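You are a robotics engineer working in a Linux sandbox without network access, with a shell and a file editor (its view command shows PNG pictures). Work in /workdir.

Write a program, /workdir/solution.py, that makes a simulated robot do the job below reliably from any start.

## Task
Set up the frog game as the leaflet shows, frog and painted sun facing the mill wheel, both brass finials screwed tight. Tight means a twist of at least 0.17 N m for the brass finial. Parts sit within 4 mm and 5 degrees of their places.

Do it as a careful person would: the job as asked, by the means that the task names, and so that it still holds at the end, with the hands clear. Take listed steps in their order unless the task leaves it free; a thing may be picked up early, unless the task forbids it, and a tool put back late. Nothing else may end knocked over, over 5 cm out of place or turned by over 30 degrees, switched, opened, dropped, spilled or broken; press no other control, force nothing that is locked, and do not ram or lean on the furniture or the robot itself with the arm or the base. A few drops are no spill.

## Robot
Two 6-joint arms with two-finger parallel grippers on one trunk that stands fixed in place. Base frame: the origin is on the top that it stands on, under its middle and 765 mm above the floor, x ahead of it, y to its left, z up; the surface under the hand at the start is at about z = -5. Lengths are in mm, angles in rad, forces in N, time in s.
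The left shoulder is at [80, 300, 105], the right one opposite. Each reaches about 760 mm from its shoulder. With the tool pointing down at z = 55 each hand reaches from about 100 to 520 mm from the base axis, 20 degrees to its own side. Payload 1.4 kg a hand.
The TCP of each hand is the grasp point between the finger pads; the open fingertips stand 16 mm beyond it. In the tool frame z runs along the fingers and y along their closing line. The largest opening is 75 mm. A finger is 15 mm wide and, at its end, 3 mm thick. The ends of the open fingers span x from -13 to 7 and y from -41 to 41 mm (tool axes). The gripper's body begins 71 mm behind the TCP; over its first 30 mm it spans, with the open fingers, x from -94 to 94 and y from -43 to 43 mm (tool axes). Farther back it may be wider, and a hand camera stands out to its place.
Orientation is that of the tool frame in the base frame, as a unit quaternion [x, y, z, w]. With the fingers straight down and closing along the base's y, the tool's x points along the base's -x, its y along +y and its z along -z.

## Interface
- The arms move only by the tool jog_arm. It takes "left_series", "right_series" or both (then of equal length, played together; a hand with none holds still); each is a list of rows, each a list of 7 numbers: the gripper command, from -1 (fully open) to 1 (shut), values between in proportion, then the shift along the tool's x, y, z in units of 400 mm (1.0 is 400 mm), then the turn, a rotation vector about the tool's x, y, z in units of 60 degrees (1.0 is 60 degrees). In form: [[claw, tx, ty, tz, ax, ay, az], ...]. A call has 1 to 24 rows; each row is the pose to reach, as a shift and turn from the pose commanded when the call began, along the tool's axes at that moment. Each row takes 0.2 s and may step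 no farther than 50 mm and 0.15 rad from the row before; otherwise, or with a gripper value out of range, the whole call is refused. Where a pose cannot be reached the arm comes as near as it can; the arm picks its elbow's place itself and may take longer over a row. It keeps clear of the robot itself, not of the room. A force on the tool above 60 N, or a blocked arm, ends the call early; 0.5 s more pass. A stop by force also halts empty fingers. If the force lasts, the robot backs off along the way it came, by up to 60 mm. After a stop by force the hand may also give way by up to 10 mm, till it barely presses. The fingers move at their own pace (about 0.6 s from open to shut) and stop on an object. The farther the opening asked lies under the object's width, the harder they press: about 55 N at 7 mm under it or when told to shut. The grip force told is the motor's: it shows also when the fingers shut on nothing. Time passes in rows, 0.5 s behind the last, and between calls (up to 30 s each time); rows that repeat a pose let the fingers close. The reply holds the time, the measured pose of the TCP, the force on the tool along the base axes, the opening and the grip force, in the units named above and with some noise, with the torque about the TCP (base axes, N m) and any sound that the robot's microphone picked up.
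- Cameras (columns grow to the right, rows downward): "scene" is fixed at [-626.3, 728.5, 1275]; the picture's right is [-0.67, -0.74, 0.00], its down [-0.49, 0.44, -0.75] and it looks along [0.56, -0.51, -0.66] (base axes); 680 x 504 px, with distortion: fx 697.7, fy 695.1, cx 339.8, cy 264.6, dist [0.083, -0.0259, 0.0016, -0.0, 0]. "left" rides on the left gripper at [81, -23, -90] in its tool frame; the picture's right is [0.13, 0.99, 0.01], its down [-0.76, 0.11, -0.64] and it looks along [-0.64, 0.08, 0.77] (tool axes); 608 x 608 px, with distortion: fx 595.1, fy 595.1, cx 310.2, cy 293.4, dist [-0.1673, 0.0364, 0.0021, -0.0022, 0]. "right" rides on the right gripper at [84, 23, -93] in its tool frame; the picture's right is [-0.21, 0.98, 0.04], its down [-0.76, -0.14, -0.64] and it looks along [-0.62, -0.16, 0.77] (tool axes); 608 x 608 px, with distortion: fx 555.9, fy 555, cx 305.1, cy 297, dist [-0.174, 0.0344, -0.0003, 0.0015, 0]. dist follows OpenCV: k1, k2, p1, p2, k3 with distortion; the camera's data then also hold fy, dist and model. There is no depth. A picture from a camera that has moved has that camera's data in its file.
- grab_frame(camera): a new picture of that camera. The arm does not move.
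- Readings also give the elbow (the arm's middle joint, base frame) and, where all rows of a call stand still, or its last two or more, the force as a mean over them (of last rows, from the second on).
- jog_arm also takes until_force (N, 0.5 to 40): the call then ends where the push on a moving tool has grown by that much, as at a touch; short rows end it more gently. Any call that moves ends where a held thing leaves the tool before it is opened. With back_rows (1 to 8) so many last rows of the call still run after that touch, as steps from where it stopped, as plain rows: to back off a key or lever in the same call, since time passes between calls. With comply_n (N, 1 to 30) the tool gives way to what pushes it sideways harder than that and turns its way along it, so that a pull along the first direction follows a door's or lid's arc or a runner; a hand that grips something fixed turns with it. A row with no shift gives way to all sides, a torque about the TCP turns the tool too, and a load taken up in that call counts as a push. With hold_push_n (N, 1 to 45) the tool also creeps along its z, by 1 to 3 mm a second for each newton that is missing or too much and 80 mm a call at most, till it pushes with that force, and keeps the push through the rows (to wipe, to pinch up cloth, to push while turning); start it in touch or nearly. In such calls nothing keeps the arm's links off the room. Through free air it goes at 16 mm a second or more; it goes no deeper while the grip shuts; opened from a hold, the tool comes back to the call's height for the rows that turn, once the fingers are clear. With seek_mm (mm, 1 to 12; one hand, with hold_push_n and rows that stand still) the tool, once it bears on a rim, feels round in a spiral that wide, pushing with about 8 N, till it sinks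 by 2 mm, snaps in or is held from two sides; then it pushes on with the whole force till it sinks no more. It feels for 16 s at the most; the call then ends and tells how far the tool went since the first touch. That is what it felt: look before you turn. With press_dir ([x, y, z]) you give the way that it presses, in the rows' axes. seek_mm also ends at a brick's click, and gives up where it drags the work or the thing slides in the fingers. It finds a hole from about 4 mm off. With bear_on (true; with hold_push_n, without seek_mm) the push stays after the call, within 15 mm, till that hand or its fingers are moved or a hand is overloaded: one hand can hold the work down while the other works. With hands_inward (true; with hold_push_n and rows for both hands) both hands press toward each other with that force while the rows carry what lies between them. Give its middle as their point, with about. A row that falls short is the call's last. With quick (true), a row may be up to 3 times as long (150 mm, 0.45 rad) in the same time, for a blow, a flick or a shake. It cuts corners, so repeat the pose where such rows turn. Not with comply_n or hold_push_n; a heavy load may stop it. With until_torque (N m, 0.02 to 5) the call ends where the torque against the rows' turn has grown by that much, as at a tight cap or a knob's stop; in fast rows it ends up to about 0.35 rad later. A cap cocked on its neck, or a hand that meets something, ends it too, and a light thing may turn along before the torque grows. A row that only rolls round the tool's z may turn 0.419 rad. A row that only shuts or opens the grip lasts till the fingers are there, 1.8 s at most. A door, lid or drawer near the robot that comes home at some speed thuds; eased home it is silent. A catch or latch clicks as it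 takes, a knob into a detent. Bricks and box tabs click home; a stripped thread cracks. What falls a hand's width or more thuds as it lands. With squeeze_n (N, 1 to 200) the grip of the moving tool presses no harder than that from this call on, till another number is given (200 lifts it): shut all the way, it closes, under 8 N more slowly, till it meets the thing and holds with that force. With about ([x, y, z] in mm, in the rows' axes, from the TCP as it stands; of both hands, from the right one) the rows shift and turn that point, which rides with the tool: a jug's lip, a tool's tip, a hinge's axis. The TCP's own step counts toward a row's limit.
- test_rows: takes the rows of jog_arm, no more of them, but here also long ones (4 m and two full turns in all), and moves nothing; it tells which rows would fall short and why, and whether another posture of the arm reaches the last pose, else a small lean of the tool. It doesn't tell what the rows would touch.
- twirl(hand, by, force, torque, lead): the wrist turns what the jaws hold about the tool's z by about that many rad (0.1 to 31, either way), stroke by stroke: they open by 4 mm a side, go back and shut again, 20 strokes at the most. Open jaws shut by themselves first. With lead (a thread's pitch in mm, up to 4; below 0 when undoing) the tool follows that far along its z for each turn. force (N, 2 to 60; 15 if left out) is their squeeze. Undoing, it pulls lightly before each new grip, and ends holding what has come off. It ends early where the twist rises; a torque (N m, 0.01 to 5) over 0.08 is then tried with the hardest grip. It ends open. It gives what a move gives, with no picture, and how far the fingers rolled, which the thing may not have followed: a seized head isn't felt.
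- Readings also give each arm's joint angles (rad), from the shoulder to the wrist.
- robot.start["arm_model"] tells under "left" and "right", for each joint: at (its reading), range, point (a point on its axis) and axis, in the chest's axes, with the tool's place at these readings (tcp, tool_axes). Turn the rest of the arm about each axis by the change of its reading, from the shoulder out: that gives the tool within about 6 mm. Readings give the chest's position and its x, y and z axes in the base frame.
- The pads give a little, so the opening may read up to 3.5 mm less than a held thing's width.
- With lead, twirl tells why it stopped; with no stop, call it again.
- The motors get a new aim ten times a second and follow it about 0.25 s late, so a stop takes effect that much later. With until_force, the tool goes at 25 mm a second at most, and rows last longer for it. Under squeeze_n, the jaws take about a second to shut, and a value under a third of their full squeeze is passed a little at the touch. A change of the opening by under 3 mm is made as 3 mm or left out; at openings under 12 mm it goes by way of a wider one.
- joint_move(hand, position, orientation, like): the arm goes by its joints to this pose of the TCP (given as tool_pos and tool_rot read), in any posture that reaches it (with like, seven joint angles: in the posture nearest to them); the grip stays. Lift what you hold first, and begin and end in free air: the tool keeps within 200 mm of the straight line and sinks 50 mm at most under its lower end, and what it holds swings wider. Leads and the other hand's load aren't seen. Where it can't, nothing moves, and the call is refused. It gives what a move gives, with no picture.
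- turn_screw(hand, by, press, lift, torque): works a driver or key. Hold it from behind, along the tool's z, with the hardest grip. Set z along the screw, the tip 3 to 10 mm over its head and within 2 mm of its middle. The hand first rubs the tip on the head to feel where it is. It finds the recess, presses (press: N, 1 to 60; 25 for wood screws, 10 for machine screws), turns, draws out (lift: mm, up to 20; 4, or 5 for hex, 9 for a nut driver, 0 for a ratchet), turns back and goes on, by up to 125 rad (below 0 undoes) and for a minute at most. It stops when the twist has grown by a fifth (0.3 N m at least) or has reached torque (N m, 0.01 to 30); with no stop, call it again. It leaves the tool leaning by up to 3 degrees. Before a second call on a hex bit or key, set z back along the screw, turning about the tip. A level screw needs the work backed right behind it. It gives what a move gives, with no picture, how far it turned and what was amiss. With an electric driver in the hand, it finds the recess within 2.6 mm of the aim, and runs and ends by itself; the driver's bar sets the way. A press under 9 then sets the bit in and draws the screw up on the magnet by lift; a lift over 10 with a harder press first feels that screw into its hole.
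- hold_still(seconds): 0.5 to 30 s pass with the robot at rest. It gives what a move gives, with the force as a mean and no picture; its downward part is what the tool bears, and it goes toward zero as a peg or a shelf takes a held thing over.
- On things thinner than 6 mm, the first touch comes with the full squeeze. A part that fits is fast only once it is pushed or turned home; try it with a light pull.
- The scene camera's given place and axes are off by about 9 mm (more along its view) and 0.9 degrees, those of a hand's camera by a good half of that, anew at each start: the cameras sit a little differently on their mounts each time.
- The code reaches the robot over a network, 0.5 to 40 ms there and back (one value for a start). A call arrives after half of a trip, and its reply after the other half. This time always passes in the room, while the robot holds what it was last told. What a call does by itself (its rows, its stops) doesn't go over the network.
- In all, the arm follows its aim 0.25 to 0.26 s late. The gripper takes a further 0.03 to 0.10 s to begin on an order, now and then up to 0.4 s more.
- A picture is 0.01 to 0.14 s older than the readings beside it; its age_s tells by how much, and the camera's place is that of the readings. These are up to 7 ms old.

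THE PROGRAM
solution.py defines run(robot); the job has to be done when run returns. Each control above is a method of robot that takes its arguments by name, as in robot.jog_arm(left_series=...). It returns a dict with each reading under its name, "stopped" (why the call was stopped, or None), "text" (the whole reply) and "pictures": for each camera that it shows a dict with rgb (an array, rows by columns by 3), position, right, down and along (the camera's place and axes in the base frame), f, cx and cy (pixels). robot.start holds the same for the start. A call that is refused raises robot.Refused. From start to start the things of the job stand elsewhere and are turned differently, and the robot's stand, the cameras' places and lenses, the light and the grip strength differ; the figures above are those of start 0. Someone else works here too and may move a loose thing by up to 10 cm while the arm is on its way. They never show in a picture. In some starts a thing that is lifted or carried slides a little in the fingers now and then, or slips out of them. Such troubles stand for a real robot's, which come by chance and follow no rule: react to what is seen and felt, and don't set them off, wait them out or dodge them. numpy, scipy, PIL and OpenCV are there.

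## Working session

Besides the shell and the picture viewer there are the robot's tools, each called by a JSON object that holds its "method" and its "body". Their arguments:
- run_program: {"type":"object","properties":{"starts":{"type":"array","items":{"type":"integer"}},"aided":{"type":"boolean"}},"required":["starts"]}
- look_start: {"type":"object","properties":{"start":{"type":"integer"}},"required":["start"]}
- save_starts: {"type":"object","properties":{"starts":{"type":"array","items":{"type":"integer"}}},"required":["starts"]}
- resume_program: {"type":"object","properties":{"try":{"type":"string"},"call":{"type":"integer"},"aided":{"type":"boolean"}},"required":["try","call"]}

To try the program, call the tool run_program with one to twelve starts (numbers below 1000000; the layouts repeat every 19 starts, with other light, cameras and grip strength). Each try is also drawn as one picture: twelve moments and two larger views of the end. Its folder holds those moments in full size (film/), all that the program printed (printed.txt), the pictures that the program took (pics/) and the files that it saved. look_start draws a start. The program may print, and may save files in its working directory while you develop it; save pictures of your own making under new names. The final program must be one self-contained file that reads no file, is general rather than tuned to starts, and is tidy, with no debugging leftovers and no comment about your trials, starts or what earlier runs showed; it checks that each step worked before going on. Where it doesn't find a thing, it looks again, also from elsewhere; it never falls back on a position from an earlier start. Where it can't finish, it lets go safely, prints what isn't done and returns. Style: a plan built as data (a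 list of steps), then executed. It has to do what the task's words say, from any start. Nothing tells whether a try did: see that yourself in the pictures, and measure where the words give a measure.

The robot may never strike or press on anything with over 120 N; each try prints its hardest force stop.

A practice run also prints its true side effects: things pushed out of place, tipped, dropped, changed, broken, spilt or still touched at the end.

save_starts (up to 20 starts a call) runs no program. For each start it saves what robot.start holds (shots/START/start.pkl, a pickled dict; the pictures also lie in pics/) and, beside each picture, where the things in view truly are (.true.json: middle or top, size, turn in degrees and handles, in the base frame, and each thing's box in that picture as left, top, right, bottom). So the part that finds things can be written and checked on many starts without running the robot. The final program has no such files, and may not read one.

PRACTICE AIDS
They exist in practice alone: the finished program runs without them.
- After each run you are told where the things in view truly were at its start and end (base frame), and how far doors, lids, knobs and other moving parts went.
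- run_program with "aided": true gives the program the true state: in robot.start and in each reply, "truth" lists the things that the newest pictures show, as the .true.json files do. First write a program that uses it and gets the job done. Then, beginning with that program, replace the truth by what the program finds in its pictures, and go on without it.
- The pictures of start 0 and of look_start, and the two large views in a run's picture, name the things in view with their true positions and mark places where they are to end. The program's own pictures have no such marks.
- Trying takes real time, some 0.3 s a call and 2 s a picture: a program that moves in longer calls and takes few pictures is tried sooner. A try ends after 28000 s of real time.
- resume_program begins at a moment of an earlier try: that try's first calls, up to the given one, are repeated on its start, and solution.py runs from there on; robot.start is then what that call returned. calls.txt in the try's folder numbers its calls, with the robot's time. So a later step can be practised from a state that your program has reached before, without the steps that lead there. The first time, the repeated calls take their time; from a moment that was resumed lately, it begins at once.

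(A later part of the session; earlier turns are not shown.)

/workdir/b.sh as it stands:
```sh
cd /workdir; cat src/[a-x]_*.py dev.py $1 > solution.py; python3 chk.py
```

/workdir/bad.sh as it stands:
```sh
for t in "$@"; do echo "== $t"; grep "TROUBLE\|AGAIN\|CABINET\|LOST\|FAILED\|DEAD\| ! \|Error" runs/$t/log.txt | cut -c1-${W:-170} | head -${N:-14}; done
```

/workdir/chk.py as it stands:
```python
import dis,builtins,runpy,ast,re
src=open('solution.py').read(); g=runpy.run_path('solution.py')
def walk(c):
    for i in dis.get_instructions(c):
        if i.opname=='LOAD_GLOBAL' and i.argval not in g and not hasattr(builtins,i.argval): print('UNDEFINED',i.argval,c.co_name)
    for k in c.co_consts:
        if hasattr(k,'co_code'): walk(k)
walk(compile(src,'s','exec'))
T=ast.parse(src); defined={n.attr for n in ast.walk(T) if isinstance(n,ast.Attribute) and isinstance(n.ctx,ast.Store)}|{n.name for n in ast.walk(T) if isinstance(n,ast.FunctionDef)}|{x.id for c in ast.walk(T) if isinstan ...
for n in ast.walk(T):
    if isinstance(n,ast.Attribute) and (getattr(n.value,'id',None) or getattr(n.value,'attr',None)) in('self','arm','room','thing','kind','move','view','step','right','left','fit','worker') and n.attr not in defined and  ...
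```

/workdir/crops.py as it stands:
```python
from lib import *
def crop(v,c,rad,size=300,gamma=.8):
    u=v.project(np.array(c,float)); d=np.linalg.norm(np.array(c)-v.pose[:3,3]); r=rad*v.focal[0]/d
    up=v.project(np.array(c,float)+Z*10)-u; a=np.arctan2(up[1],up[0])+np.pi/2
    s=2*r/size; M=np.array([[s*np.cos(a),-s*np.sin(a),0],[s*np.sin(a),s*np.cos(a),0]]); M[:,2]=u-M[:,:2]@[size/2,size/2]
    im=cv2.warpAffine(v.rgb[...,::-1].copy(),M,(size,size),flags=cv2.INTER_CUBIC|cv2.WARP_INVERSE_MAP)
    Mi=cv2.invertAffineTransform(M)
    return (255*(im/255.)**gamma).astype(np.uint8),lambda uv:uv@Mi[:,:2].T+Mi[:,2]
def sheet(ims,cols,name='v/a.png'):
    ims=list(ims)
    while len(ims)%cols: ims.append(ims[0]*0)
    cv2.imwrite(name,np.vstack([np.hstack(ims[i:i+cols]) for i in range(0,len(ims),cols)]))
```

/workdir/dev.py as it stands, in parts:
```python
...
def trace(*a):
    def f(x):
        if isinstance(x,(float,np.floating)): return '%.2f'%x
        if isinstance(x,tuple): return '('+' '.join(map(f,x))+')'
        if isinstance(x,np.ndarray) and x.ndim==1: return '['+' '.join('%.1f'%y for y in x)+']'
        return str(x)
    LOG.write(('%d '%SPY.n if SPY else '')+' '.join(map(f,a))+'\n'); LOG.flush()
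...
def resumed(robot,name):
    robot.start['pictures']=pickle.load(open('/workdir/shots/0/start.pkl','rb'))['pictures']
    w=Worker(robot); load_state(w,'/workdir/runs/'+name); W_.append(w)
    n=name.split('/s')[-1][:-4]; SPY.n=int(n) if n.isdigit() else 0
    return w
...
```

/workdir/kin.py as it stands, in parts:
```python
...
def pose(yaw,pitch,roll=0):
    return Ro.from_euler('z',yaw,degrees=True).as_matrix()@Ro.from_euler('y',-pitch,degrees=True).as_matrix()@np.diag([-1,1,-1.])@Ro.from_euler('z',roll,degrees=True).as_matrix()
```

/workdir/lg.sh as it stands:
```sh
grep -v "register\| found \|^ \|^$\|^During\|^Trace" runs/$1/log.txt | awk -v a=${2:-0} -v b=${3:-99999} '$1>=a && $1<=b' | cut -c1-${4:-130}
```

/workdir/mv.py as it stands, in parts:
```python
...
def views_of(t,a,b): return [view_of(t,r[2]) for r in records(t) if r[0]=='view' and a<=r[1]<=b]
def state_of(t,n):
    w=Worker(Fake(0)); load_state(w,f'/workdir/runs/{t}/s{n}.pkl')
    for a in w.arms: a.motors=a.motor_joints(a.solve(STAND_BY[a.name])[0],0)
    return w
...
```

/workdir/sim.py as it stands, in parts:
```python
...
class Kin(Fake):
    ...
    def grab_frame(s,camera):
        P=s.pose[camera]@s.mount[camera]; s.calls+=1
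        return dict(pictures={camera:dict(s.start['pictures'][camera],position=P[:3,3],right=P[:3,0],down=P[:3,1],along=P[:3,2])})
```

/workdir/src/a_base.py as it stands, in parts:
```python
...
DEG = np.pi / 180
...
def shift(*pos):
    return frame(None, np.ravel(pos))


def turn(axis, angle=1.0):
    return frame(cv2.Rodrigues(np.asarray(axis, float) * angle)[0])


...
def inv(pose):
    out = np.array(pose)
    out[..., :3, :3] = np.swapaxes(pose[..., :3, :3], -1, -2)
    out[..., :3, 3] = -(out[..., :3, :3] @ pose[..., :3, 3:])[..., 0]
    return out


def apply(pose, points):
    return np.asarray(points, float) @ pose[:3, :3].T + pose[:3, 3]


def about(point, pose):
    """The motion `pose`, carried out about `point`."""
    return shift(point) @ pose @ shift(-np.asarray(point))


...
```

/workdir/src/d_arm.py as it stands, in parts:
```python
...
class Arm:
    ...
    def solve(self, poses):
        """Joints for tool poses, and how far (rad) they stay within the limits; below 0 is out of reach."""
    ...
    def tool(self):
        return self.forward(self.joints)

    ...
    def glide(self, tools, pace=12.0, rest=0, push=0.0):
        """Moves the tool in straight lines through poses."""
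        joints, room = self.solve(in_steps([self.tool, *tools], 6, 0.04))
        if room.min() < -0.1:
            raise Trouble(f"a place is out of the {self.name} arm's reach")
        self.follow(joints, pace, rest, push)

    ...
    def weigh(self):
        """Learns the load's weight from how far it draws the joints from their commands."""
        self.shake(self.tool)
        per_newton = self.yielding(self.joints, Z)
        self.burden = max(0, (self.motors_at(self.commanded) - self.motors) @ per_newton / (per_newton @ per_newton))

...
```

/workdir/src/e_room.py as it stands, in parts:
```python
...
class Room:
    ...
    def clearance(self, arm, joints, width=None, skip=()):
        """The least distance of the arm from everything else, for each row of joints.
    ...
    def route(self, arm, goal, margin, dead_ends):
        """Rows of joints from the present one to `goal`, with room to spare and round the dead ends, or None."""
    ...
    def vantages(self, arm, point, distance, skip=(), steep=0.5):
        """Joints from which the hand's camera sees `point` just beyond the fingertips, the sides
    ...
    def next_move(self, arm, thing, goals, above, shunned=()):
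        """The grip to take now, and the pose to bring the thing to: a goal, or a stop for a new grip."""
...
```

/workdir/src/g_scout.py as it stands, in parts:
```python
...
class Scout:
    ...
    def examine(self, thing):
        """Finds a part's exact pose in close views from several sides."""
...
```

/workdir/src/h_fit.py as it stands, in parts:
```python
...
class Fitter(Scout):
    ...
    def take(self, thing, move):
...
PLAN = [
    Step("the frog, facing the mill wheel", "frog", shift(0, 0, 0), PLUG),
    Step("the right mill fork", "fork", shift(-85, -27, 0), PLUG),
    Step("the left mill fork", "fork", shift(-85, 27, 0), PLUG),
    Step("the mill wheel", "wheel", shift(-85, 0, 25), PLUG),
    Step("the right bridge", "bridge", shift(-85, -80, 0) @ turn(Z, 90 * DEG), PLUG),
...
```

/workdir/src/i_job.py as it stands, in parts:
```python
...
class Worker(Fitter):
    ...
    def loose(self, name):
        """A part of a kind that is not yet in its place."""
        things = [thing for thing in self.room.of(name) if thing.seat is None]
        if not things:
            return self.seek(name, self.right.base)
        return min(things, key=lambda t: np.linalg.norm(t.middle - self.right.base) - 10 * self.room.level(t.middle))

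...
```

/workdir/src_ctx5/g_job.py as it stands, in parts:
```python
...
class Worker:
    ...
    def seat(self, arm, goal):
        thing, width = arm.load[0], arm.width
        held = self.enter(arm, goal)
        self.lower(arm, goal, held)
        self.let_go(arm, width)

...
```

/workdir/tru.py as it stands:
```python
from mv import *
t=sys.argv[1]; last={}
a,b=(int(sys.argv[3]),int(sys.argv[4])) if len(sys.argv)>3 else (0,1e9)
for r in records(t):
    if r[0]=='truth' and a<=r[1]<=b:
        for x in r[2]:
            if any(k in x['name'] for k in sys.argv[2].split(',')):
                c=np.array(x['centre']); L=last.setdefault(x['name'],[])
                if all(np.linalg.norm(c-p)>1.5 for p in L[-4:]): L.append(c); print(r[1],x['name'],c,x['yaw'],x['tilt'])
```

```bash
cd /workdir && cat src/c_parts.py; cat mfit.py | head -40; cat lib.py | head -60
```

```text
# ---------------------------------------------------------------- the gripper

OPEN_WIDTH = 75.0
PAD = 8.0
FINGER = np.array([(14.5, 4, -5, 0, 2.1), (2, 6.6, -15.8, 0, 5), (-13, 6.3, -29.7, 0.8, 7.8),
                   (-71, 7, -82, 4.2, 32)])


@functools.cache
def gripper_solid(width):
    levels = [block((front, rear), (width / 2 + inner, width / 2 + outer), (z,))
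              for z, front, rear, inner, outer in FINGER]
    fingers = [piece for pair in zip(levels, levels[1:]) for piece in mirrored(np.vstack(pair), Y)]
    return Solid(fingers + [block((-94, 7), (-68, 68), (-100, -68))], 4)


@functools.cache
def gripper_balls(width):
    """Balls (x, y, z, radius) that fill the gripper."""
    balls = []
    for z in (14, 9, 4, -2, -10, -20, -32, -46, -62):
        front, rear, inner, outer = (np.interp(-z, -FINGER[:, 0], FINGER[:, k]) for k in range(1, 5))
        r = max((outer - inner) / 2, 1.5)
        for x in np.linspace(front - r, rear + r, int((front - rear) / max(2.4 * r, 6)) + 1):
            balls += [(x, side * (width / 2 + inner + r), z, r) for side in (-1, 1)]
    balls += [(-88, side * (width / 2 + 16), -62, 13) for side in (-1, 1)]
    balls += [(x, y, -86, 18) for x in (-76, -44, -11) for y in (-50, -17, 17, 50)]
    return np.array(balls + [(-44, 0, z, 33) for z in (-115, -145, -170)])


# ---------------------------------------------------------------- the parts

def pinches(points, axis, width, ahead, tilts, cost=0.0):
    """Grips (tool pose, width, cost) that close along `axis` with the pads at the points.

    The tool points along `ahead`, tilted about the axis.
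    """
    grips = []
    for point, tilt, side in itertools.product(points, tilts, (-1, 1)):
        z = apply(turn(axis, tilt * DEG), ahead)
        rot = np.c_[np.cross(side * axis, z), side * axis, z]
        grips.append((frame(rot, point - PAD * z), width, cost + abs(tilt) / 90))
    return grips


def end_to_end(low, high):
    """Grips by both ends, for a part that lies where there is no room beside it."""
    return [(spin @ tool, width, cost) for spin in turns(Z, 24)
            for tool, width, cost in pinches([(-2, 0, (low + high) / 2)], Z, high - low, X, [0], 1.5)]


def turns(axis, count):
    return [turn(axis, 2 * np.pi * k / count) for k in range(count)]


class Kind:
    """A kind of part, in a frame in which it stands upright on its seat at z = 0.

    `groups` are lists of convex pieces, and each group gets one box for keeping clear of it.
    `twins` are the turns that leave it alike, `downs` the ways in which it may lie, `leans` those in
    which it may lean on something, and `depth` is how far it goes into its seat.  `tint` gives
    its green and blue as shares of its red, and how far they may be off.
    """

    def __init__(self, name, groups, grips=(), twins=(np.eye(4),), downs=(-Z,), depth=0.0, step=2.0, leans=(),
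                 tint=(1, 1, 9)):
        self.name, self.twins, self.depth, self.tint = name, twins, depth, tint
        self.stable, self.rise = len(downs), min(depth, 28) + 10
        self.solid = Solid([piece for group in groups for piece in group], step)
        self.small = self.solid.radius < 80
        self.bounds = np.array([(np.vstack(g).min(0), np.vstack(g).max(0)) for g in groups])
        hull = ConvexHull(self.solid.corners)
        self.rests = []
        for down in [hull.equations[(hull.equations[:, :3] @ down).argmax(), :3] for down in downs] + list(leans):
            level = frame(Rotation.align_vectors([-Z], [down])[0].as_matrix())
            self.rests.append(shift(*-apply(level, self.solid.middle)[:2], (self.solid.corners @ unit(down)).max()) @ level)
        self.core = np.vstack([(piece + piece.mean(0)) / 2 for piece in self.solid.pieces])
        grips = [g for g in grips if self.admits(g[0], g[1] + 6)]
        self.grips, self.widths, self.costs = (np.array([g[k] for g in grips]) for k in range(3))
        spots = self.solid.points[np.unique((self.solid.points // (3 * step)), axis=0, return_index=True)[1]]
        self.balls = np.c_[spots, np.zeros(len(spots))]

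    def admits(self, tool, width):
        """Whether the gripper, this far open, can come to a pose along its fingers."""
        balls = gripper_balls(width)
        centres = apply(tool, balls[:, :3] - block([0], [0], (0, 8, 18, 30))[:, None])
        near = np.linalg.norm(centres - self.solid.middle, axis=2) < self.solid.radius + balls[:, 3]
        return (self.solid.distance(centres[near]) > balls[near.nonzero()[1], 3] - 0.5).all()


def frog_kind():
    body = [egg((2.8, 0, 22.3), (24.2, 16.9, 13.9), 0.44), *mirrored(egg((12, 15.7, 13.6), (15.1, 6.7, 12), -0.1), Y),
            *mirrored(egg((-18.9, 14.7, 11.5), (7, 6.3, 2.7)), Y)]
    head = [egg((-12.8, 0, 41.4), (17.5, 16.2, 5.9), 0.59), egg((-16.5, 0, 27), (17, 16.2, 3.5), -0.1),
            *mirrored(egg((-8.8, 9, 47.2), (4.1,) * 3), Y)]
    tilts, steep = range(-60, 61, 10), [*range(-160, -60, 10), *range(70, 161, 10)]
    grips = (pinches([(x, 0, z) for x in (-4, 2) for z in (7, 10)], Y, 44, -Z, tilts) + pinches([5 * Z], Y, 44, -Z, steep)
             + pinches([(-14, 0, 5)], Y, 44, X, range(-30, 31, 5), 1.0)
             + pinches([7 * Z, 10 * Z], X, 55, -Z, tilts, 0.6) + pinches([5 * Z], X, 55, -Z, steep, 0.6))
    return Kind("frog", [[tiers((27.6, 22.6, 0), (27.6, 22.6, 8.9))], body, head,
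                         [tiers((11.7, 7.7, 0), (11.7, 7.7, -12), (10.2, 6.2, -14))]], grips,
                downs=[-Z, *mirrored(unit(0.7 * X - Z), X), *mirrored(unit(0.8 * Y - Z), Y),
                       *mirrored(unit(Y + 0.2 * Z), Y), *mirrored(unit(0.54 * Y + 0.23 * Z - X), Y), unit(X + 1.1 * Z), -X],
                depth=14, tint=(0.73, 0.22, 0.15))


def fork_kind():
    prong = slab([(2.7, 23), (8, 23), (8, 36), (4.9, 36), (2.7, 31.7)], -5.8, 5.8)
    points, tilts = [(0, 0, z) for z in (14, 20)], range(-70, 71, 10)
    return Kind("fork", [[tiers((8, 5.8, 0), (8, 5.8, 23)), *mirrored(prong, X)],
                         [tiers((4.8, 3.8, 0), (4.8, 3.8, -12), (3.8, 2.8, -14))]],
                pinches(points, Y, 12, -Z, tilts) + pinches(points, X, 16, -Z, tilts) + end_to_end(-14, 36),
                turns(Z, 2), [-Z, unit(X - 0.05 * Z), unit(Y - 0.05 * Z)], 14, 1.5,
                [side + up * Z for side in (X, Y) for up in (-3, -0.4, 0.3)], (0.6, 0.1, 0.17))


def wheel_kind():
    discs = [apply(turn(X, np.pi / 2), d) for d in mirrored(lathe((16, 16), (16, 18)), Z)]
    axle = apply(turn(X, np.pi / 2), lathe((1.9, -35), (1.9, 35), sides=8))
    grips = (pinches([(0, 0, -4)], X, 31, -Z, range(-40, 41, 10))
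             + pinches([(0, 0, 12)], Y, 36, -Z, [0], 1.0))
    grips = [(spin @ tool, width, cost) for spin in turns(Y, 18) for tool, width, cost in grips]
    return Kind("wheel", [discs + [apply(turn(X, np.pi / 2), lathe((14.5, -16), (14.5, 16)))], [axle]], grips,
                turns(Y, 18), depth=13, leans=[0.2 * Y - Z], tint=(0.34, 0.22, 0.18))


def bridge_kind():
    ring = [[(r * np.cos(a), 8 + r * np.sin(a)) for r in (20.2, 29)] for a in np.linspace(0, np.pi, 13)]
    arch = [slab(a + b, -7.9, 7.9) for a, b in zip(ring, ring[1:])]
    legs = mirrored(block((20.2, 29), (-7.9, 7.9), (0, 8)), X)
    pins = mirrored(lathe((2.9, 0), (2.9, -9.7), (1.7, -12), sides=10) + 24 * X, X)
    tilts = range(-130, 131, 10)
    grips = (pinches([(0, 0, 31)], Y, 16, -Z, range(-60, 61, 10))
             + pinches([(0, y, z) for y in (-2, 0, 2) for z in (7, 10)], X, 58, -Z, tilts, 0.2))
    for a in np.arange(15, 166, 25) * DEG:
        out = np.array([np.cos(a), 0, np.sin(a)])
        for side in (-1, 1):
            grips += pinches([8 * Z + 24.5 * out - 1.5 * side * Y], out, 11, side * Y, range(-40, 41, 10), 0.8)
    return Kind("bridge", [arch[:3] + legs[:1], arch[3:9], arch[9:] + legs[1:], pins[:1], pins[1:]], grips,
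                turns(Z, 2), [Y, -Z], 12, leans=[Y - 0.45 * Z, Y + 0.3 * Z, *mirrored(Y + 0.3 * X, X)],
                tint=(0.9, 0.8, 0.35))


POST_HEIGHT, STUD = 100.0, 9.0


def post_kind():
    pillar = np.vstack([block((3.3, 13), (3.3, 13), (0, POST_HEIGHT - 4)), block((4.8, 11.7), (4.8, 11.7), (POST_HEIGHT,))])
    body = [tiers((7.1, 7.1, 0), (7.1, 7.1, POST_HEIGHT)), *[apply(t, pillar) for t in turns(Z, 4)]]
    grips = [(t @ tool, width, cost) for t in turns(Z, 2)[:1] + turns(Z, 4)[1:2]
             for tool, width, cost in pinches([(0, 0, z) for z in (72, 84)], Y, 26, -Z, range(-70, 71, 10))
             + pinches([(0, 0, z) for z in (15, 50, 85)], Y, 26, -Z, [s * a for s in (-1, 1) for a in (60, 90, 120)], 1.5)]
    return Kind("post", [body, [lathe((2.8, POST_HEIGHT), (2.8, POST_HEIGHT + STUD), sides=10)],
                         [tiers((7.7, 7.7, 0), (7.7, 7.7, -25), (6, 6, -28))]], grips, turns(Z, 4), [-Z, Y], 28, 4,
                tint=(0.62, 0.3, 0.18))


SUN, PANEL_GRIP = 66.0 * Z, 112.0


def panel_kind():
    a = np.linspace(0, np.pi, 17)
    arch = slab(np.c_[90 * np.cos(a), 95 + 30 * np.sin(a)], -3, 3)
    return Kind("panel", [[block((-117.3, 117.3), (-3, 3), (0, 95))], [arch]],
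                pinches([PANEL_GRIP * Z], Y, 6, -Z, range(-60, 61, 5)), depth=POST_HEIGHT, step=6)


def fence_kind():
    outline = [(-29.6, 0), (132.3, 0), (132.3, 95), (105.3, 95), (-29.6, 39.5)]
    points = [(x, 0, 39.5 + 0.411 * (x + 29.6) - 15) for x in (35, 50, 65, 80, 95)]
    return Kind("fence", [[slab(outline, -3, 3)], [tiers((15.3, 3, 0), (15.3, 3, -9.5), (13.8, 1.8, -12))]],
                [g for p in points for g in pinches([p], Y, 6, -Z, range(-70, 71, 10), abs(p[0] - 62) / 60)],
                depth=POST_HEIGHT, step=5)


def finial_kind():
    knob = lathe((12.4, 14), (12.4, 26.5), (10.8, 29.2), (6.2, 31.2), (0.5, 32))
    grips = [(t @ tool, width, cost) for t in turns(Z, 36)[:18]
             for tool, width, cost in pinches([(0, 0, 21)], Y, 25, -Z, [-46, -43, 43, 46, *range(-130, 131, 10)])]
    return Kind("finial", [[lathe((15, 0), (15, 3)), lathe((7.5, 3), (7.5, 14), sides=16), knob]], grips + end_to_end(0, 32),
                turns(Z, 36), [-Z, unit(X + 0.1 * Z)], STUD, leans=[0.35 * X - Z], tint=(0.72, 0.18, 0.17))


def board_kind(name, holders):
    """A board with holders (x, y, half length, half width, height) on it."""
    return Kind(name, [[block((-165, 165), (-125, 125), (-8, 0))]]
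                + [[block((x - a, x + a), (y - b, y + b), (0, h))] for x, y, a, b, h in holders], step=4)


def leaflet_kind():
    kind = Kind("leaflet", [[block((0, 3), (-210, 210), (0, 300))]], step=12)
    kind.rests = [shift(-73, 0, 1) @ turn(Y, 29 * DEG)]
    return kind


KINDS = {kind.name: kind for kind in (
    frog_kind(), fork_kind(), wheel_kind(), bridge_kind(), post_kind(), panel_kind(), fence_kind(), finial_kind(),
    Kind("cabinet", [[tiers((*CABINET_HALF, -CABINET_HEIGHT), (*CABINET_HALF, 0))]], step=10), leaflet_kind(),
    board_kind("board", [(-100, 60, 26, 22, 15.5), (-110, -60, 11, 32, 13.5), (-40, -60, 11, 32, 13.5),
                         (10, 90, 12, 12, 15.5), (10, 30, 12, 12, 15.5), (50, -33, 12, 4, 24.5), (50, -87, 12, 4, 24.5)]),
    board_kind("rack", [(-70, -90, 18, 18, 30), (70, -90, 18, 18, 30)]))}
RACK_PLACES = [("post", shift(-70, -90, 30)), ("post", shift(70, -90, 30)), ("fence", shift(-51.5, -30, 15)),
               ("fence", shift(-51.5, 30, 15)), ("panel", shift(0, 90, 7))]
LADEN_RACK = Kind("rack", [KINDS["rack"].solid.pieces] + [[apply(place, piece) for piece in KINDS[name].solid.pieces]
                                                          for name, place in RACK_PLACES], step=8)
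from crops import *
def draw(v,solid,pose,rad,size=300,slip=(0,0),screens=(),c=None,col=(0,255,0)):
    im,f=crop(v,apply(pose,solid.middle) if c is None else c,rad,size)
    idx,uv,n,w=shown_edges(v,solid,pose,[*screens,*v.screens])
    for p in f(uv+slip): cv2.circle(im,tuple((p*8).astype(int)),4,col,-1,cv2.LINE_AA,3)
    return im
def bundle(build,p0,sig,groups,reaches=(10,8,6,4,3,3,2,2,2),wobble=.6,step=1.5,verbose=True):
    """groups: list of dict(views,pose,doubt,screens). fits shape params + poses + slips"""
    names=list(p0); p=np.array([p0[k] for k in names],float); pz=p.copy(); sg=np.array([sig.get(k,sig['*']) for k in names]); P=len(p)
    B=lambda p:build(type('P',(),dict(zip(names,p))))
    for g in groups: g['free']=np.zeros(6); g['slips']=np.zeros((len(g['views']),2)); g['p0']=g['pose']
    N=P+sum(6+2*len(g['views']) for g in groups)
    for reach in reaches:
        S=Solid(B(p),step); dC=np.stack([(np.vstack(B(p+e*sg*1e-3))-S.corners)/1e-3 for e in np.eye(P)],-1)
        rows=[]; o=P; now=[(p-pz)/sg]
        offsets=np.arange(-np.ceil(reach/.7)-1,np.ceil(reach/.7)+1.1)*.7
        for g in groups:
            placed=g['pose']=g['p0']@twist(g['doubt']@g['free']); now+=[g['free'],g['slips'].ravel()]; g['px']=[]
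            for k,v in enumerate(g['views']):
                sc=wobble*v.focal[0]/np.linalg.norm(v.pose[:3,3]-placed[:3,3]); g['px'].append(sc*g['slips'][k])
                idx,uv,n,w=shown_edges(v,S,placed,[*g.get('screens',()),*v.screens])
                if len(idx)<4: continue
                st=edge_profiles(v,uv+sc*g['slips'][k],n,offsets)
                f,h,_=peak(st,offsets,np.exp(-.9*(offsets/reach)**2)/np.sqrt(st+.02))
                seen=inv(v.pose)@placed
                gr=pose_jacobian(v,apply(seen,S.points[idx]),n)[:,:3]@seen[:3,:3]
                J=np.zeros((len(idx),N)); e=S.edges[idx]; u=e[:,2,None,None]
                J[:,:P]=np.einsum('ni,nip->np',gr,(1-u)*dC[e[:,0].astype(int)]+u*dC[e[:,1].astype(int)])
                J[:,o:o+6]=np.c_[gr,np.cross(S.points[idx],gr)]@g['doubt']; J[:,o+6+2*k:o+8+2*k]=sc*n
                rows.append((J,f,w,np.clip((h-v.grain)/(2*v.grain),0,1)))
            o+=6+2*len(g['views'])
        J,f,w,t=(np.concatenate(r) for r in zip(*rows)); now=np.concatenate(now); d=np.zeros(N)
        for _ in range(4):
            pull=w*t/(1+(3*(J@d-f)/reach)**2)/reach
            info=(J.T*pull)@J+np.eye(N); d=np.linalg.solve(info,(J.T*pull)@f-now)
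        p=p+d[:P]*sg; o=P
        for g in groups:
            g['free']=g['free']+d[o:o+6]; n=2*len(g['views']); g['slips']=g['slips']+d[o+6:o+6+n].reshape(-1,2); o+=6+n
    sd=np.sqrt(np.diag(np.linalg.inv(info)))[:P]*sg
    if verbose: print('score %.2f'%((w*t*np.exp(-.5*((J@d-f)/.9)**2)).sum()/w.sum()),', '.join('%s=%.2f(%.2f)'%a for a in zip(names,p,sd)))
import glob
exec(''.join(open(f).read() for f in sorted(glob.glob('/workdir/src/[a-x]_*.py')))+open('/workdir/dev.py').read())
class Fake:
    def __init__(s,n): s.start=pickle.load(open(f'/workdir/shots/{n}/start.pkl','rb'))
def survey_of(s):
    w=Worker(Fake(s)); load_state(w,f'/workdir/sv/n{s}.pkl'); V,_=undump(f'/workdir/sv/{s}.pkl'); R=w.right
    for v in V: v.arm=R; v.pose=R.forward(R.true_joints(v.joints,v.lash))@R.mount; v.screens=[(gripper_solid(round(v.width)),v.pose@inv(R.mount),1.0)]
    T={}
    for n,L in pickle.load(open(f'/workdir/sv/t{s}.pkl','rb')):
        for t in L:
            k='rack' if t['name']=='fence board' else t['name'].split()[-1]
            if all(np.linalg.norm(np.subtract(x['centre'],t['centre']))>6 for x in T.setdefault(k,[])): T[k].append(t)
    c=T['cabinet'][0]; W=w.cabinet.pose@inv(shift(*c['centre'][:2],c['foot_top_z'][1])@turn(Z,(c['yaw']+90)*DEG))
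    return w,V,T,W
def upright(v,size):
    up=(inv(v.pose)[:3,:3]@Z)[:2]; k=int(round(np.arctan2(up[0],-up[1])/(np.pi/2)))%4
    return cv2.resize(np.rot90(v.rgb[...,::-1],k).copy(),(size,size),interpolation=cv2.INTER_AREA)
def room_of(s):
    w=Worker(Fake(s)); load_state(w,f'/workdir/sv/d{s}.pkl'); w.room.keep_out(w.cabinet.pose,BEHIND_CABINET)
    for a in w.arms: a.motors=a.motor_joints(a.solve(STAND_BY[a.name])[0],0)
    return w
```

```bash
cd /workdir && cat > t54.py <<'E'
from mv import *
t='047_start52'; w=state_of(t,416); R=w.right; room=w.room
v=[v for v in views_of(t,410,416) if v.arm.name=='right'][-1]
R.motors=v.joints; R.lash=v.lash; R.width=v.width
print('joints',R.joints,'room',R.solve(R.tool)[1],'width',R.width,'clear',room.clearance(R,[R.joints]))
print(R.range.T)
print(inv(w.cabinet.pose)@R.tool)
J,S,H=room.vantages(R,apply(w.cabinet.pose,-30*X),330,[w.cabinet],0.7); print(len(J))
for f in (1.35,1.8): print(len(room.vantages(R,apply(w.cabinet.pose,-30*X),330*f,[w.cabinet],0.7)[0]))
for q in J[:3]:
    print(q, room.route(R,q,18,[]) is not None, room.clearance(R,np.linspace(R.joints,q,12)))
E
python3 t54.py
```

```text
joints [-0.65 -0.42  2.26  1.11 -0.37  1.1 ] room 0.3911268249114709 width 40.3 clear [14.2]
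[[-2.58 -1.54  0.03 -1.54 -1.54 -2.06]
 [ 3.02  2.06  3.05  1.54  1.54  2.06]]
[[  -0.09    0.94    0.33 -100.21]
 [   0.97    0.      0.25   -8.4 ]
 [   0.23    0.35   -0.91   64.89]
 [   0.      0.      0.      1.  ]]
0
0
0
```

```bash
cd /workdir && wc sim.py t8.py && cat sim.py | head -70; cat t8.py; ls sv | head -80 | tr '\n' ' '
```

```text
  16   54 1056 sim.py
  20  103 1321 t8.py
  36  157 2377 total
"kinematic stand-in for the robot: no physics, pictures are blank"
from lib import *
class Kin(Fake):
    def __init__(s,n):
        super().__init__(n); s.state=dict(s.start); s.calls=0; s.rows=0
        s.pose={a:frame(Rotation.from_quat(s.start[a+'_tool_rot']).as_matrix(),s.start[a+'_tool_pos']) for a in('left','right')}
        s.mount={a:inv(s.pose[a])@View(s.start['pictures'][a]).told for a in s.pose}
    def jog_arm(s,**k):
        for a in s.pose:
            if a+'_series' in k:
                r=np.array(k[a+'_series'][-1]); s.rows+=len(k[a+'_series']); s.pose[a]=s.pose[a]@twist(np.r_[r[1:4]*400,r[4:]*60*DEG])
                s.state.update({a+'_tool_pos':s.pose[a][:3,3],a+'_tool_rot':Rotation.from_matrix(s.pose[a][:3,:3]).as_quat(),a+'_width':37.5*(1-r[0])})
        s.calls+=1; return dict(s.state,stopped=None,text='')
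    def grab_frame(s,camera):
        P=s.pose[camera]@s.mount[camera]; s.calls+=1
        return dict(pictures={camera:dict(s.start['pictures'][camera],position=P[:3,3],right=P[:3,0],down=P[:3,1],along=P[:3,2])})
from lib import *
for s in map(int,sys.argv[1:]):
    w=room_of(s); room=w.room; R=w.right; cab=w.cabinet.pose; out=[]; t0=time.time()
    for st in PLAN:
        name=st.part
        if not [t for t in room.of(name) if t.seat is None]: continue
        th=w.loose(name); K=th.kind; goals=np.array([cab@st.seat@t@g for g in st.way.goals for t in K.twins]); txt=name[:3]+'%d:'%np.linalg.norm(th.middle[:2]-R.base[:2]); hop=0
        try:
            for hop in range(4):
                m=room.next_move(R,th,goals,st.way.above or [K.rise])
                a=np.arccos(-(th.pose@m.grip)[2,2])/DEG; b=np.arccos(-(m.pose@m.grip)[2,2])/DEG
                txt+='[%d %.0f/%.0f %s%.1f]'%(m.width,a,b,'p%.1f '%m.pick.cost if m.pick.cost else '',m.cost); th.pose=m.pose
                if m.goal is not None: break
            if name in('panel','fence'): txt+='x%.0f g%d'%(apply(m.grip,PAD*Z)[0],m.goal)
            if name=='finial': out.append('n%d'%len(w.strokes(apply(cab,st.seat[:3,3]+KNOB*Z))))
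        except Trouble as e: txt+='XX'+('pick' if 'where' in str(e) else 'goal')
        th.pose=cab@st.seat; th.seat=st.seat
        if name in('panel','fence') or 'XX' in txt: out.append(txt)
    print(s,' '.join(out),'%.0fs'%(time.time()-t0))
import resource; print(resource.getrusage(resource.RUSAGE_SELF).ru_maxrss//1000)
0.pkl 1.pkl 10.pkl 11.pkl 12.pkl 13.pkl 14.pkl 15.pkl 16.pkl 17.pkl 18.pkl 2.pkl 3.pkl 4.pkl 5.pkl 6.pkl 7.pkl 8.pkl 9.pkl b0.pkl b1.pkl b10.pkl b11.pkl b12.pkl b13.pkl b14.pkl b15.pkl b16.pkl b17.pkl b18.pkl b2.pkl b3.pkl b4.pkl b5.pkl b6.pkl b7.pkl b8.pkl b9.pkl c0.pkl c1.pkl c10.pkl c11.pkl c12.pkl c13.pkl c14.pkl c15.pkl c16.pkl c17.pkl c18.pkl c2.pkl c3.pkl c4.pkl c5.pkl c6.pkl c7.pkl c8.pkl c9.pkl d0.pkl d1.pkl d10.pkl d11.pkl d12.pkl d13.pkl d14.pkl d15.pkl d16.pkl d17.pkl d18.pkl d2.pkl d3.pkl d4.pkl d5.pkl d6.pkl d7.pkl d8.pkl d9.pkl frogs.pkl k043_start27.pkl k043_start28.pkl k043_start35.pkl 
```

```bash
cd /workdir && grep "found\|survey" runs/047_start42/log.txt | cut -c1-100 | head -30; python3 tru.py 047_start42 fork,board 0 2000 | head; python3 mv.py 047_start39 300 v325-345
```

```text
109 survey 16 200 [252.0 60.0 49.0 0.0]
109 found rack 0.88 [296.0 -4.9 18.1]
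109 found post 0.88 [229.0 -97.4 78.0]
109 found post 0.86 [369.0 -92.4 77.7]
109 found fence 0.90 [296.5 -34.9 63.7]
109 found fence 0.88 [294.5 24.8 62.8]
109 found panel 0.87 [292.6 84.9 76.9]
109 found leaflet 0.88 [571.0 -535.0 135.2]
158 survey 18 350 [220.0 82.0 59.0 0.0]
158 found board 0.80 [273.2 -581.9 15.7]
210 survey 20 572 [138.0 27.0 7.0 5.0]
210 found wheel 0.75 [413.1 -615.0 25.2]
210 found frog 0.68 [191.9 -435.8 34.2]
210 found bridge 0.85 [74.1 -635.8 24.2]
210 found bridge 0.77 [292.2 -590.6 15.7]
210 found finial 0.73 [398.5 -699.5 25.0]
210 found finial 0.65 [480.0 -535.2 12.6]
210 found fork 0.80 [274.5 -490.8 33.3]
257 survey 20 752 [119.0 49.0 7.0 2.0]
    views += self.survey(spots, distance)
  File "solution.py", line 1720, in survey
6 mill fork [ 257. -498.   34.] 171.0 0
6 mill fork [ 267. -561.   35.] -107.0 0
9 fence board [291. -12.  20.] -90.0 0
9 frog board [ 253. -589.   17.] -98.0 0
347 mill fork [ 288. -339.   97.] -98.0 0
355 mill fork [ 289. -339.   91.] -98.0 0
361 mill fork [ 290. -340.   93.] -98.0 1
375 mill fork [ 289. -339.   73.] -98.0 0
375 mill fork [ 267. -561.   35.] -107.0 0
```

View /workdir/v/a.png

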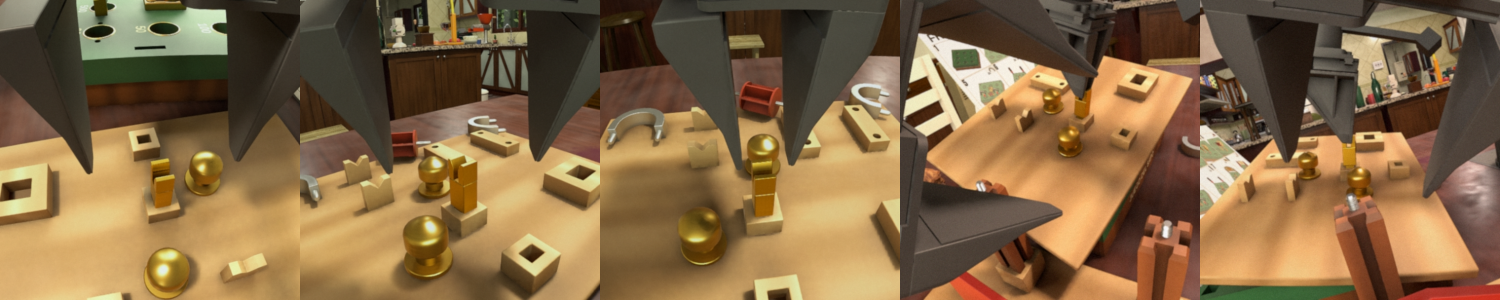

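```bash
cd /workdir && cat > t55.py <<'E'
from lib import *
for s in range(19):
    T={}
    for n,L in pickle.load(open(f'/workdir/sv/t{s}.pkl','rb')):
        for t in L:
            k='rack' if t['name']=='fence board' else t['name'].split()[-1]
            if all(np.linalg.norm(np.subtract(x['centre'],t['centre']))>6 for x in T.setdefault(k,[])): T[k].append(t)
    out=[]
    for bn,names in (('board',('fork','frog','bridge','wheel','finial')),):
        b=T[bn][0]; B=shift(*b['centre'])@turn(Z,(b['yaw']+90)*DEG)
        for k in names:
            for t in T.get(k,[]):
                p=apply(inv(B),np.array(t['centre'],float))
                H=[(-100, 60), (-110, -60), (-40, -60),(10, 90), (10, 30), (50, -60)]
                d=min(np.hypot(*(p[:2]-h)) for h in H)
                if d<14: out.append('%s(%.0f,%.0f,%.0f y%.0f t%d)'%(k[:3],*p,(t['yaw']-b['yaw'])%180,t['tilt']))
    print(s,' '.join(out))
E
python3 t55.py; sh lg.sh 047_start39 318 350; grep -n "^33[0-9]\|^ *33[0-9]" runs/047_start39/calls.txt | head; ls runs/047_start39 | head -30 | tr '\n' ' '
```

```text
0 for(10,90,19 y0 t0) fro(-97,59,27 y0 t0)
1 for(10,30,19 y90 t0)
2 for(11,89,19 y0 t0)
3 for(10,90,18 y0 t0)
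4 for(10,30,18 y171 t0)
5 for(10,89,18 y0 t0) for(10,29,18 y0 t0)
6 
7 for(9,91,18 y172 t0) for(10,30,18 y171 t0)
8 for(10,90,19 y0 t0) for(10,30,19 y0 t0)
9 for(9,90,19 y0 t0)
10 for(10,90,18 y8 t0) for(10,30,18 y0 t0)
11 for(10,90,18 y1 t0)
12 
13 for(9,90,19 y0 t0) for(9,30,19 y0 t0)
14 for(10,90,19 y0 t0)
15 for(11,89,19 y0 t0) for(11,29,19 y0 t0)
16 for(11,90,18 y0 t0) for(11,29,18 y0 t0)
17 for(9,90,19 y171 t0)
18 for(11,30,19 y0 t0)
320  sits rl 0.60 [-0.5 0.3 0.2] [0.2 0.0 -0.1]
320 ## step 2 fork
329  examine fork 0.59 382.22 (1.55 0.03) 2.84
329  move 1 0.55 0
332  take fork 12 0.72 118.19 [0.8 -0.2 0.7]
334   shut 11.60 [-0.1 1.0 -1.0]
335   lift 0 [-1.7 0.9 -7.1]
336   lift 0.50 [-2.0 0.9 -6.8]
337   weight 0.64 11.20
337 ## held
338 ! None ['heard: thud, thud, thud']
350 AGAIN the cabinet is not to be seen
330:330 686.6 s jog_arm
331:331 689.1 s jog_arm
332:332 689.1 s grab_frame
333:333 691.0 s jog_arm
334:334 692.0 s jog_arm
335:335 693.7 s jog_arm
336:336 698.2 s jog_arm
337:337 700.7 s jog_arm
338:338 705.3 s jog_arm
339:339 707.0 s jog_arm
calls.txt film film.png log.txt meta.pkl pics printed.txt s1111.pkl s154.pkl s242.pkl s271.pkl s287.pkl s320.pkl s337.pkl s420.pkl s496.pkl s587.pkl s667.pkl s748.pkl s796.pkl solution.py 
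```

```bash
cd /workdir && cat > t56.py <<'E'
import glob,re,collections,numpy as np
D=collections.defaultdict(list)
for f in sorted(glob.glob('runs/04[3-7]*/log.txt')):
    cur=None
    for l in open(f):
        p=l.replace('[',' ').replace(']',' ').split()
        if len(p)<3: continue
        if p[1]=='take': cur=dict(run=f[5:16],n=p[0],name=p[2],w=p[3],lift=[])
        if cur and p[1]=='shut': cur['shut']=float(p[2]); D[cur['name'],cur['w']].append(cur)
        if cur and p[1]=='lift': cur['lift'].append(float(p[5]))
        if cur and p[1]=='weight': cur['weight']=float(p[2])
for k,L in sorted(D.items()):
    s=sorted(c['shut'] for c in L); w=[c['weight'] for c in L if 'weight' in c]; z=[c['lift'][0] for c in L if c['lift']]
    print(k,len(L),'shut',s[:2],np.median(s),s[-4:],'weight',np.percentile(w,[0,50,90,100]).round(2) if w else '','lift',np.percentile(z,[0,10,50,100]).round(1) if z else '')
E
python3 t56.py; grep -h -B2 "missed" runs/047_start{48,55,49}/log.txt | cut -c1-100; sed -n 333,337p runs/047_start39/calls.txt;  grep -i "board" runs/047_start39/printed.txt | head
```

```text
('bridge', '11') 17 shut [9.9, 10.1] 12.0 [13.4, 22.8, 22.8, 23.0] weight [0.   0.52 0.8  0.87] lift [-5.6 -2.6 -1.4 -0.5]
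('bridge', '16') 7 shut [15.0, 15.0] 15.1 [15.1, 15.2, 15.2, 15.6] weight [0.32 0.6  1.01 1.05] lift [-4.3 -3.  -1.8  1.8]
('bridge', '58') 26 shut [56.8, 56.9] 57.1 [69.6, 69.7, 70.0, 70.0] weight [0.   0.38 0.55 0.71] lift [-3.8 -2.7 -1.3 -0.5]
('fence', '6') 20 shut [5.0, 5.0] 5.05 [5.1, 5.1, 5.2, 5.2] weight [0.   0.4  0.68 0.74] lift [-5.3 -4.1 -1.1  1.1]
('finial', '25') 21 shut [24.5, 24.5] 24.9 [25.0, 25.0, 25.0, 25.2] weight [0.   0.66 1.26 1.61] lift [-7.5 -7.1 -3.4  0.1]
('fork', '12') 38 shut [11.4, 11.4] 11.5 [11.7, 11.7, 11.8, 11.8] weight [0.   0.65 2.63 3.44] lift [-8.2 -5.4 -2.4 -0.5]
('fork', '16') 2 shut [15.2, 15.6] 15.399999999999999 [15.2, 15.6] weight [0.26 1.82 3.07 3.38] lift [-7.5 -7.  -4.8 -2.1]
('frog', '44') 29 shut [45.0, 45.1] 45.6 [46.4, 46.5, 46.5, 46.7] weight [0.61 2.32 4.12 4.61] lift [-20.9 -11.8  -5.   -2.2]
('frog', '54') 1 shut [57.5] 57.5 [57.5] weight  lift 
('frog', '55') 2 shut [55.5, 56.2] 55.85 [55.5, 56.2] weight [1.35 1.52 1.65 1.68] lift [-3.7 -3.6 -3.  -2.3]
('panel', '6') 14 shut [5.0, 5.1] 5.4 [5.6, 5.9, 6.6, 7.6] weight [0.05 0.84 1.25 1.85] lift [-15.  -14.6  -4.4  -2.2]
('post', '26') 27 shut [25.1, 25.1] 25.2 [25.5, 25.6, 25.8, 26.3] weight [0.12 0.38 0.6  0.71] lift [-5.9 -4.5 -2.5 -0.2]
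('wheel', '31') 20 shut [26.9, 27.0] 29.95 [30.2, 30.4, 30.4, 30.5] weight [0.   0.22 0.57 0.87] lift [-6.3 -4.2 -1.2 -0.1]
('wheel', '36') 2 shut [38.0, 40.2] 39.1 [38.0, 40.2] weight [0.29 0.29 0.29 0.29] lift [-2.2 -2.2 -2.2 -2.2]
373  take bridge 58 0.79 243.18 [0.1 0.2 0.6]
374   shut 69.60 [-0.7 -1.2 -6.6]
377 TROUBLE the fingers missed the bridge
--
390  take bridge 58 0.80 243.17 [0.3 0.3 0.3]
391   shut 70.00 [0.4 -1.7 -5.6]
394 TROUBLE the fingers missed the bridge
--
321  take wheel 31 0.67 254.00 [-0.7 0.1 0.3]
323   shut 26.90 [1.7 -1.1 -1.9]
326 TROUBLE the fingers missed the wheel
--
312  take wheel 31 0.68 270.46 [-0.7 -0.2 -0.2]
314   shut 27.00 [1.5 -0.1 0.1]
317 TROUBLE the fingers missed the wheel
333 691.0 s jog_arm
334 692.0 s jog_arm
335 693.7 s jog_arm
336 698.2 s jog_arm
337 700.7 s jog_arm
```

```bash
cd /workdir && cat >> t56.py <<'E'
print()
for k,L in sorted(D.items()):
    if k[0] in('fork',):
        for c in L:
            if c.get('weight',0)>1.1 or c['lift'][0]<-4.5: print(c)
for k in (('wheel','31'),('bridge','11'),('bridge','58')): print(k,[(c['run'][-2:],c['n'],c['shut']) for c in D[k] if not -2.5<c['shut']-int(k[1])<2.5])
E
python3 t56.py | tail -16; for t in 047_start43 047_start53 047_start55 047_start56 047_start49 047_start48 047_start52; do echo $t; python3 tru.py $t "frog board" 0 700 | head -4; done
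```

```text
('panel', '6') 14 shut [5.0, 5.1] 5.4 [5.6, 5.9, 6.6, 7.6] weight [0.05 0.84 1.25 1.85] lift [-15.  -14.6  -4.4  -2.2]
('post', '26') 27 shut [25.1, 25.1] 25.2 [25.5, 25.6, 25.8, 26.3] weight [0.12 0.38 0.6  0.71] lift [-5.9 -4.5 -2.5 -0.2]
('wheel', '31') 20 shut [26.9, 27.0] 29.95 [30.2, 30.4, 30.4, 30.5] weight [0.   0.22 0.57 0.87] lift [-6.3 -4.2 -1.2 -0.1]
('wheel', '36') 2 shut [38.0, 40.2] 39.1 [38.0, 40.2] weight [0.29 0.29 0.29 0.29] lift [-2.2 -2.2 -2.2 -2.2]

{'run': '043_start27', 'n': '292', 'name': 'fork', 'w': '12', 'lift': [-3.0], 'shut': 11.5, 'weight': 1.14}
{'run': '047_start39', 'n': '332', 'name': 'fork', 'w': '12', 'lift': [-7.1, -6.8], 'shut': 11.6, 'weight': 0.64}
{'run': '047_start39', 'n': '415', 'name': 'fork', 'w': '12', 'lift': [-8.2, -5.2], 'shut': 11.6, 'weight': 2.87}
{'run': '047_start39', 'n': '492', 'name': 'fork', 'w': '12', 'lift': [-5.4], 'shut': 11.6, 'weight': 2.53}
{'run': '047_start39', 'n': '583', 'name': 'fork', 'w': '12', 'lift': [-6.0], 'shut': 11.6, 'weight': 3.44}
{'run': '047_start39', 'n': '663', 'name': 'fork', 'w': '12', 'lift': [-4.7], 'shut': 11.6, 'weight': 3.27}
{'run': '047_start39', 'n': '744', 'name': 'fork', 'w': '12', 'lift': [-5.5], 'shut': 11.6, 'weight': 3.01}
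{'run': '047_start39', 'n': '791', 'name': 'fork', 'w': '16', 'lift': [-7.5, -6.5], 'shut': 15.6, 'weight': 3.38}
('wheel', '31') [('49', '312', 27.0), ('55', '321', 26.9)]
('bridge', '11') [('26', '766', 23.0), ('26', '780', 22.8), ('26', '795', 22.8)]
('bridge', '58') [('26', '835', 69.7), ('28', '434', 70.0), ('48', '373', 69.6), ('48', '390', 70.0)]
047_start43
7 frog board [ 346. -484.   15.] -92.0 0
047_start53
22 frog board [ 381. -578.    8.] -86.0 0
280 frog board [ 385. -566.    8.] -87.0 0
047_start55
6 frog board [ 334. -556.   11.] -94.0 0
400 frog board [ 334. -558.   11.] -93.0 0
047_start56
9 frog board [ 400. -550.   15.] -85.0 0
047_start49
6 frog board [ 352. -519.    7.] -89.0 0
047_start48
7 frog board [ 299. -524.   16.] -94.0 0
047_start52
22 frog board [ 214. -608.   15.] -102.0 0
```

```bash
cd /workdir && cat > ex17.py <<'E'
def main(robot):
    w=resumed(robot,'047_start39/s320.pkl'); arm=w.right
    def tell(tag):
        r=robot.grab_frame(camera='right')
        trace(tag,arm.tool[:3,3]-t0[:3,3],arm.width,[(t['name'][-5:],t['centre'],t['yaw'],t['tilt']) for t in r['truth'] if t['name']=='frog board' or 'fork' in t['name'] and t['centre'][1]<-480])
    def lift():
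        nonlocal t0
        t0=arm.tool; P=arm.load.pose; peg=apply(P,-7*Z); tell('start')
        z=0
        for k in range(8):
            tools=[]
            for a in (8,-8,8,-8):
                z=min(z+0.75,22); tools.append(shift(0,0,z+3)@about(peg,turn(P[:3,0],a*DEG))@t0)
            arm.glide(tools+[shift(0,0,z+3)@t0],20.0,2)
            tell('rock %.0f'%(z+3))
        arm.weigh(); trace('weight',arm.burden)
    t0=None; w.lift=lift
    th=w.loose('fork'); w.examine(th); st=PLAN[2]
    goals=np.array([w.cabinet.pose@st.seat@t for t in th.kind.twins])
    w.take(th,w.room.next_move(arm,th,goals,[th.kind.rise]))
E
sh b.sh ex17.py
```

```text
ATTR? min 1317
ATTR? min 973
ATTR? clip 1318
```

{"method": "resume_program", "body": {"try": "047_start39", "call": 320, "aided": true}}

```text
start 39: the program ran to its end; ended at 726 s after 32 calls; force stops 0; side effects: sp wheel on the floor; sp fork1 is still touched; picture: runs/048_start39/film.png
truly, at the start (base frame, mm): frog game cabinet middle [439.0, -249.0, 31.0], turned -98.0 degrees; grooved post middle [267.0, -34.0, 78.0], turned 88.0 degrees; side fence middle [340.0, 84.0, 64.0], turned -92.0 degrees; mill fork middle [380.0, -435.0, 34.0], turned 88.0 degrees; arched bridge middle [214.0, -658.0, 17.0], turned 60.0 degrees; grooved post middle [407.0, -38.0, 78.0], turned 88.0 degrees; side fence middle [338.0, 24.0, 64.0], turned -92.0 degrees; mill fork middle [367.0, -517.0, 35.0], turned 180.0 degrees; arched bridge middle [476.0, -636.0, 17.0], turned -3.0 degrees; sun panel middle [342.0, 144.0, 77.0], turned 178.0 degrees; mill wheel middle [345.0, -660.0, 25.0], turned 146.0 degrees; brass frog middle [513.0, -569.0, 42.0], turned -38.0 degrees; brass finial middle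 [358.0, -570.0, 25.0], turned -170.0 degrees; brass finial middle [407.0, -501.0, 25.0], turned 26.0 degrees; crown capper middle [387.0, 438.0, 185.0], turned 0.0 degrees; unsealed sauce bottle middle [567.0, 286.0, 107.0], turned -26.0 degrees
truly, at the end (base frame, mm): frog game cabinet middle [439.0, -249.0, 31.0], turned -98.0 degrees; grooved post middle [267.0, -34.0, 78.0], turned 88.0 degrees; side fence middle [340.0, 84.0, 64.0], turned -92.0 degrees; mill fork middle [351.0, -265.0, 73.0], turned 82.0 degrees; arched bridge middle [213.0, -654.0, 17.0], turned 60.0 degrees; grooved post middle [407.0, -38.0, 78.0], turned 88.0 degrees; side fence middle [338.0, 24.0, 64.0], turned -92.0 degrees; mill fork middle [367.0, -513.0, 42.0], turned 180.0 degrees; arched bridge middle [475.0, -632.0, 17.0], turned -3.0 degrees; sun panel middle [342.0, 144.0, 77.0], turned 178.0 degrees; mill wheel middle [734.0, -1178.0, -744.0], turned -19.0 degrees; brass frog middle [436.0, -249.0, 81.0], turned -98.0 degrees; brass finial middle [358.0, -565.0, 25.0], turned -170.0 degrees; brass finial middle [407.0, -497.0, 25.0], turned 26.0 degrees; frog board middle [357.0, -543.0, 16.0], turned -90.0 degrees; frog game leaflet middle [667.0, -467.0, 132.0], turned -90.0 degrees
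```

```bash
cd /workdir && sh lg.sh 048_start39 0 9999 200; python3 tru.py 047_start39 wheel,"frog board" 0 420; sh bad.sh 047_start39 | head -5
```

```text
329  examine fork 0.61 428.25 (1.73 0.04) 3.65
332  take fork 12 0.71 118.38 [0.6 -0.2 0.8]
334   shut 11.60 [-0.9 1.7 -1.2]
335 start [0.0 0.0 0.0] 11.60 [(' fork', [368.0, -517.0, 35.0], 180.0, 0), ('board', [358.0, -547.0, 16.0], -90.0, 0)]
337 rock 6 [0.1 0.2 1.2] 11.60 [(' fork', [368.0, -517.0, 36.0], 180.0, 0), ('board', [358.0, -547.0, 16.0], -90.0, 0)]
339 rock 9 [-1.6 0.7 8.0] 11.60 [(' fork', [366.0, -516.0, 37.0], -180.0, 0), ('board', [356.0, -546.0, 16.0], -90.0, 0)]
341 rock 12 [-1.1 0.3 8.5] 11.60 [(' fork', [366.0, -516.0, 37.0], 180.0, 1), ('board', [356.0, -546.0, 16.0], -90.0, 0)]
343 rock 15 [-0.5 0.7 9.3] 11.40 [(' fork', [367.0, -515.0, 38.0], 180.0, 1), ('board', [357.0, -545.0, 16.0], -90.0, 0)]
345 rock 18 [-1.3 1.2 11.2] 11.40 [(' fork', [365.0, -515.0, 40.0], -180.0, 1), ('board', [355.0, -545.0, 17.0], -90.0, 0)]
346 ! None ['heard: thud']
347 rock 21 [-0.9 2.3 13.8] 11.40 [(' fork', [367.0, -513.0, 42.0], -180.0, 1), ('board', [357.0, -543.0, 18.0], -90.0, 1)]
348 ! None ['heard: thud']
349 rock 24 [-0.9 2.2 16.3] 11.40 [(' fork', [366.0, -513.0, 44.0], -180.0, 2), ('board', [356.0, -543.0, 19.0], -90.0, 1)]
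351 rock 25 [-0.9 2.5 17.6] 11.40 [(' fork', [366.0, -513.0, 46.0], 180.0, 2), ('board', [356.0, -543.0, 19.0], -90.0, 1)]
352 weight 1.75
6 mill wheel [ 345. -660.   25.] 146.0 0
6 frog board [ 357. -547.   16.] -90.0 0
174 mill wheel [ 347. -657.   25.] 146.0 11
342 mill wheel [ 1260. -1204.  -744.] -178.0 90
342 frog board [ 414. -217.  125.] -11.0 17
347 frog board [ 414. -214.  125.] -11.0 17
356 frog board [ 414. -210.  123.] -10.0 17
361 frog board [ 414. -208.  123.] -10.0 17
364 frog board [ 413. -207.  122.] -10.0 17
370 frog board [ 413. -205.  122.] -9.0 17
375 frog board [ 413. -203.  121.] -9.0 17
385 frog board [ 413. -198.  120.] -9.0 17
391 frog board [ 412. -196.  119.] -9.0 17
407 frog board [ 110. -608.   16.] -80.0 0
== 047_start39
172 TROUBLE the fingers missed the frog
188 TROUBLE the fingers missed the frog
207 TROUBLE the fingers missed the frog
338 ! None ['heard: thud, thud, thud']
```

```bash
cd /workdir && ls runs/048_start39/pics | tail -14 | tr '\n' ' '; python3 -c "
import cv2,glob,numpy as np
F=sorted(glob.glob('runs/048_start39/pics/*.png'))[-9:]
I=[cv2.imread(F[k])[150:500,130:480] for k in (0,1,2,8)]
cv2.imwrite('v/a.png',np.hstack(I))"
```

```text
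384_right.json 384_right.png 386_right.json 386_right.png 388_right.json 388_right.png 390_right.json 390_right.png 392_right.json 392_right.png 394_right.json 394_right.png 397_right.json 397_right.png 
```

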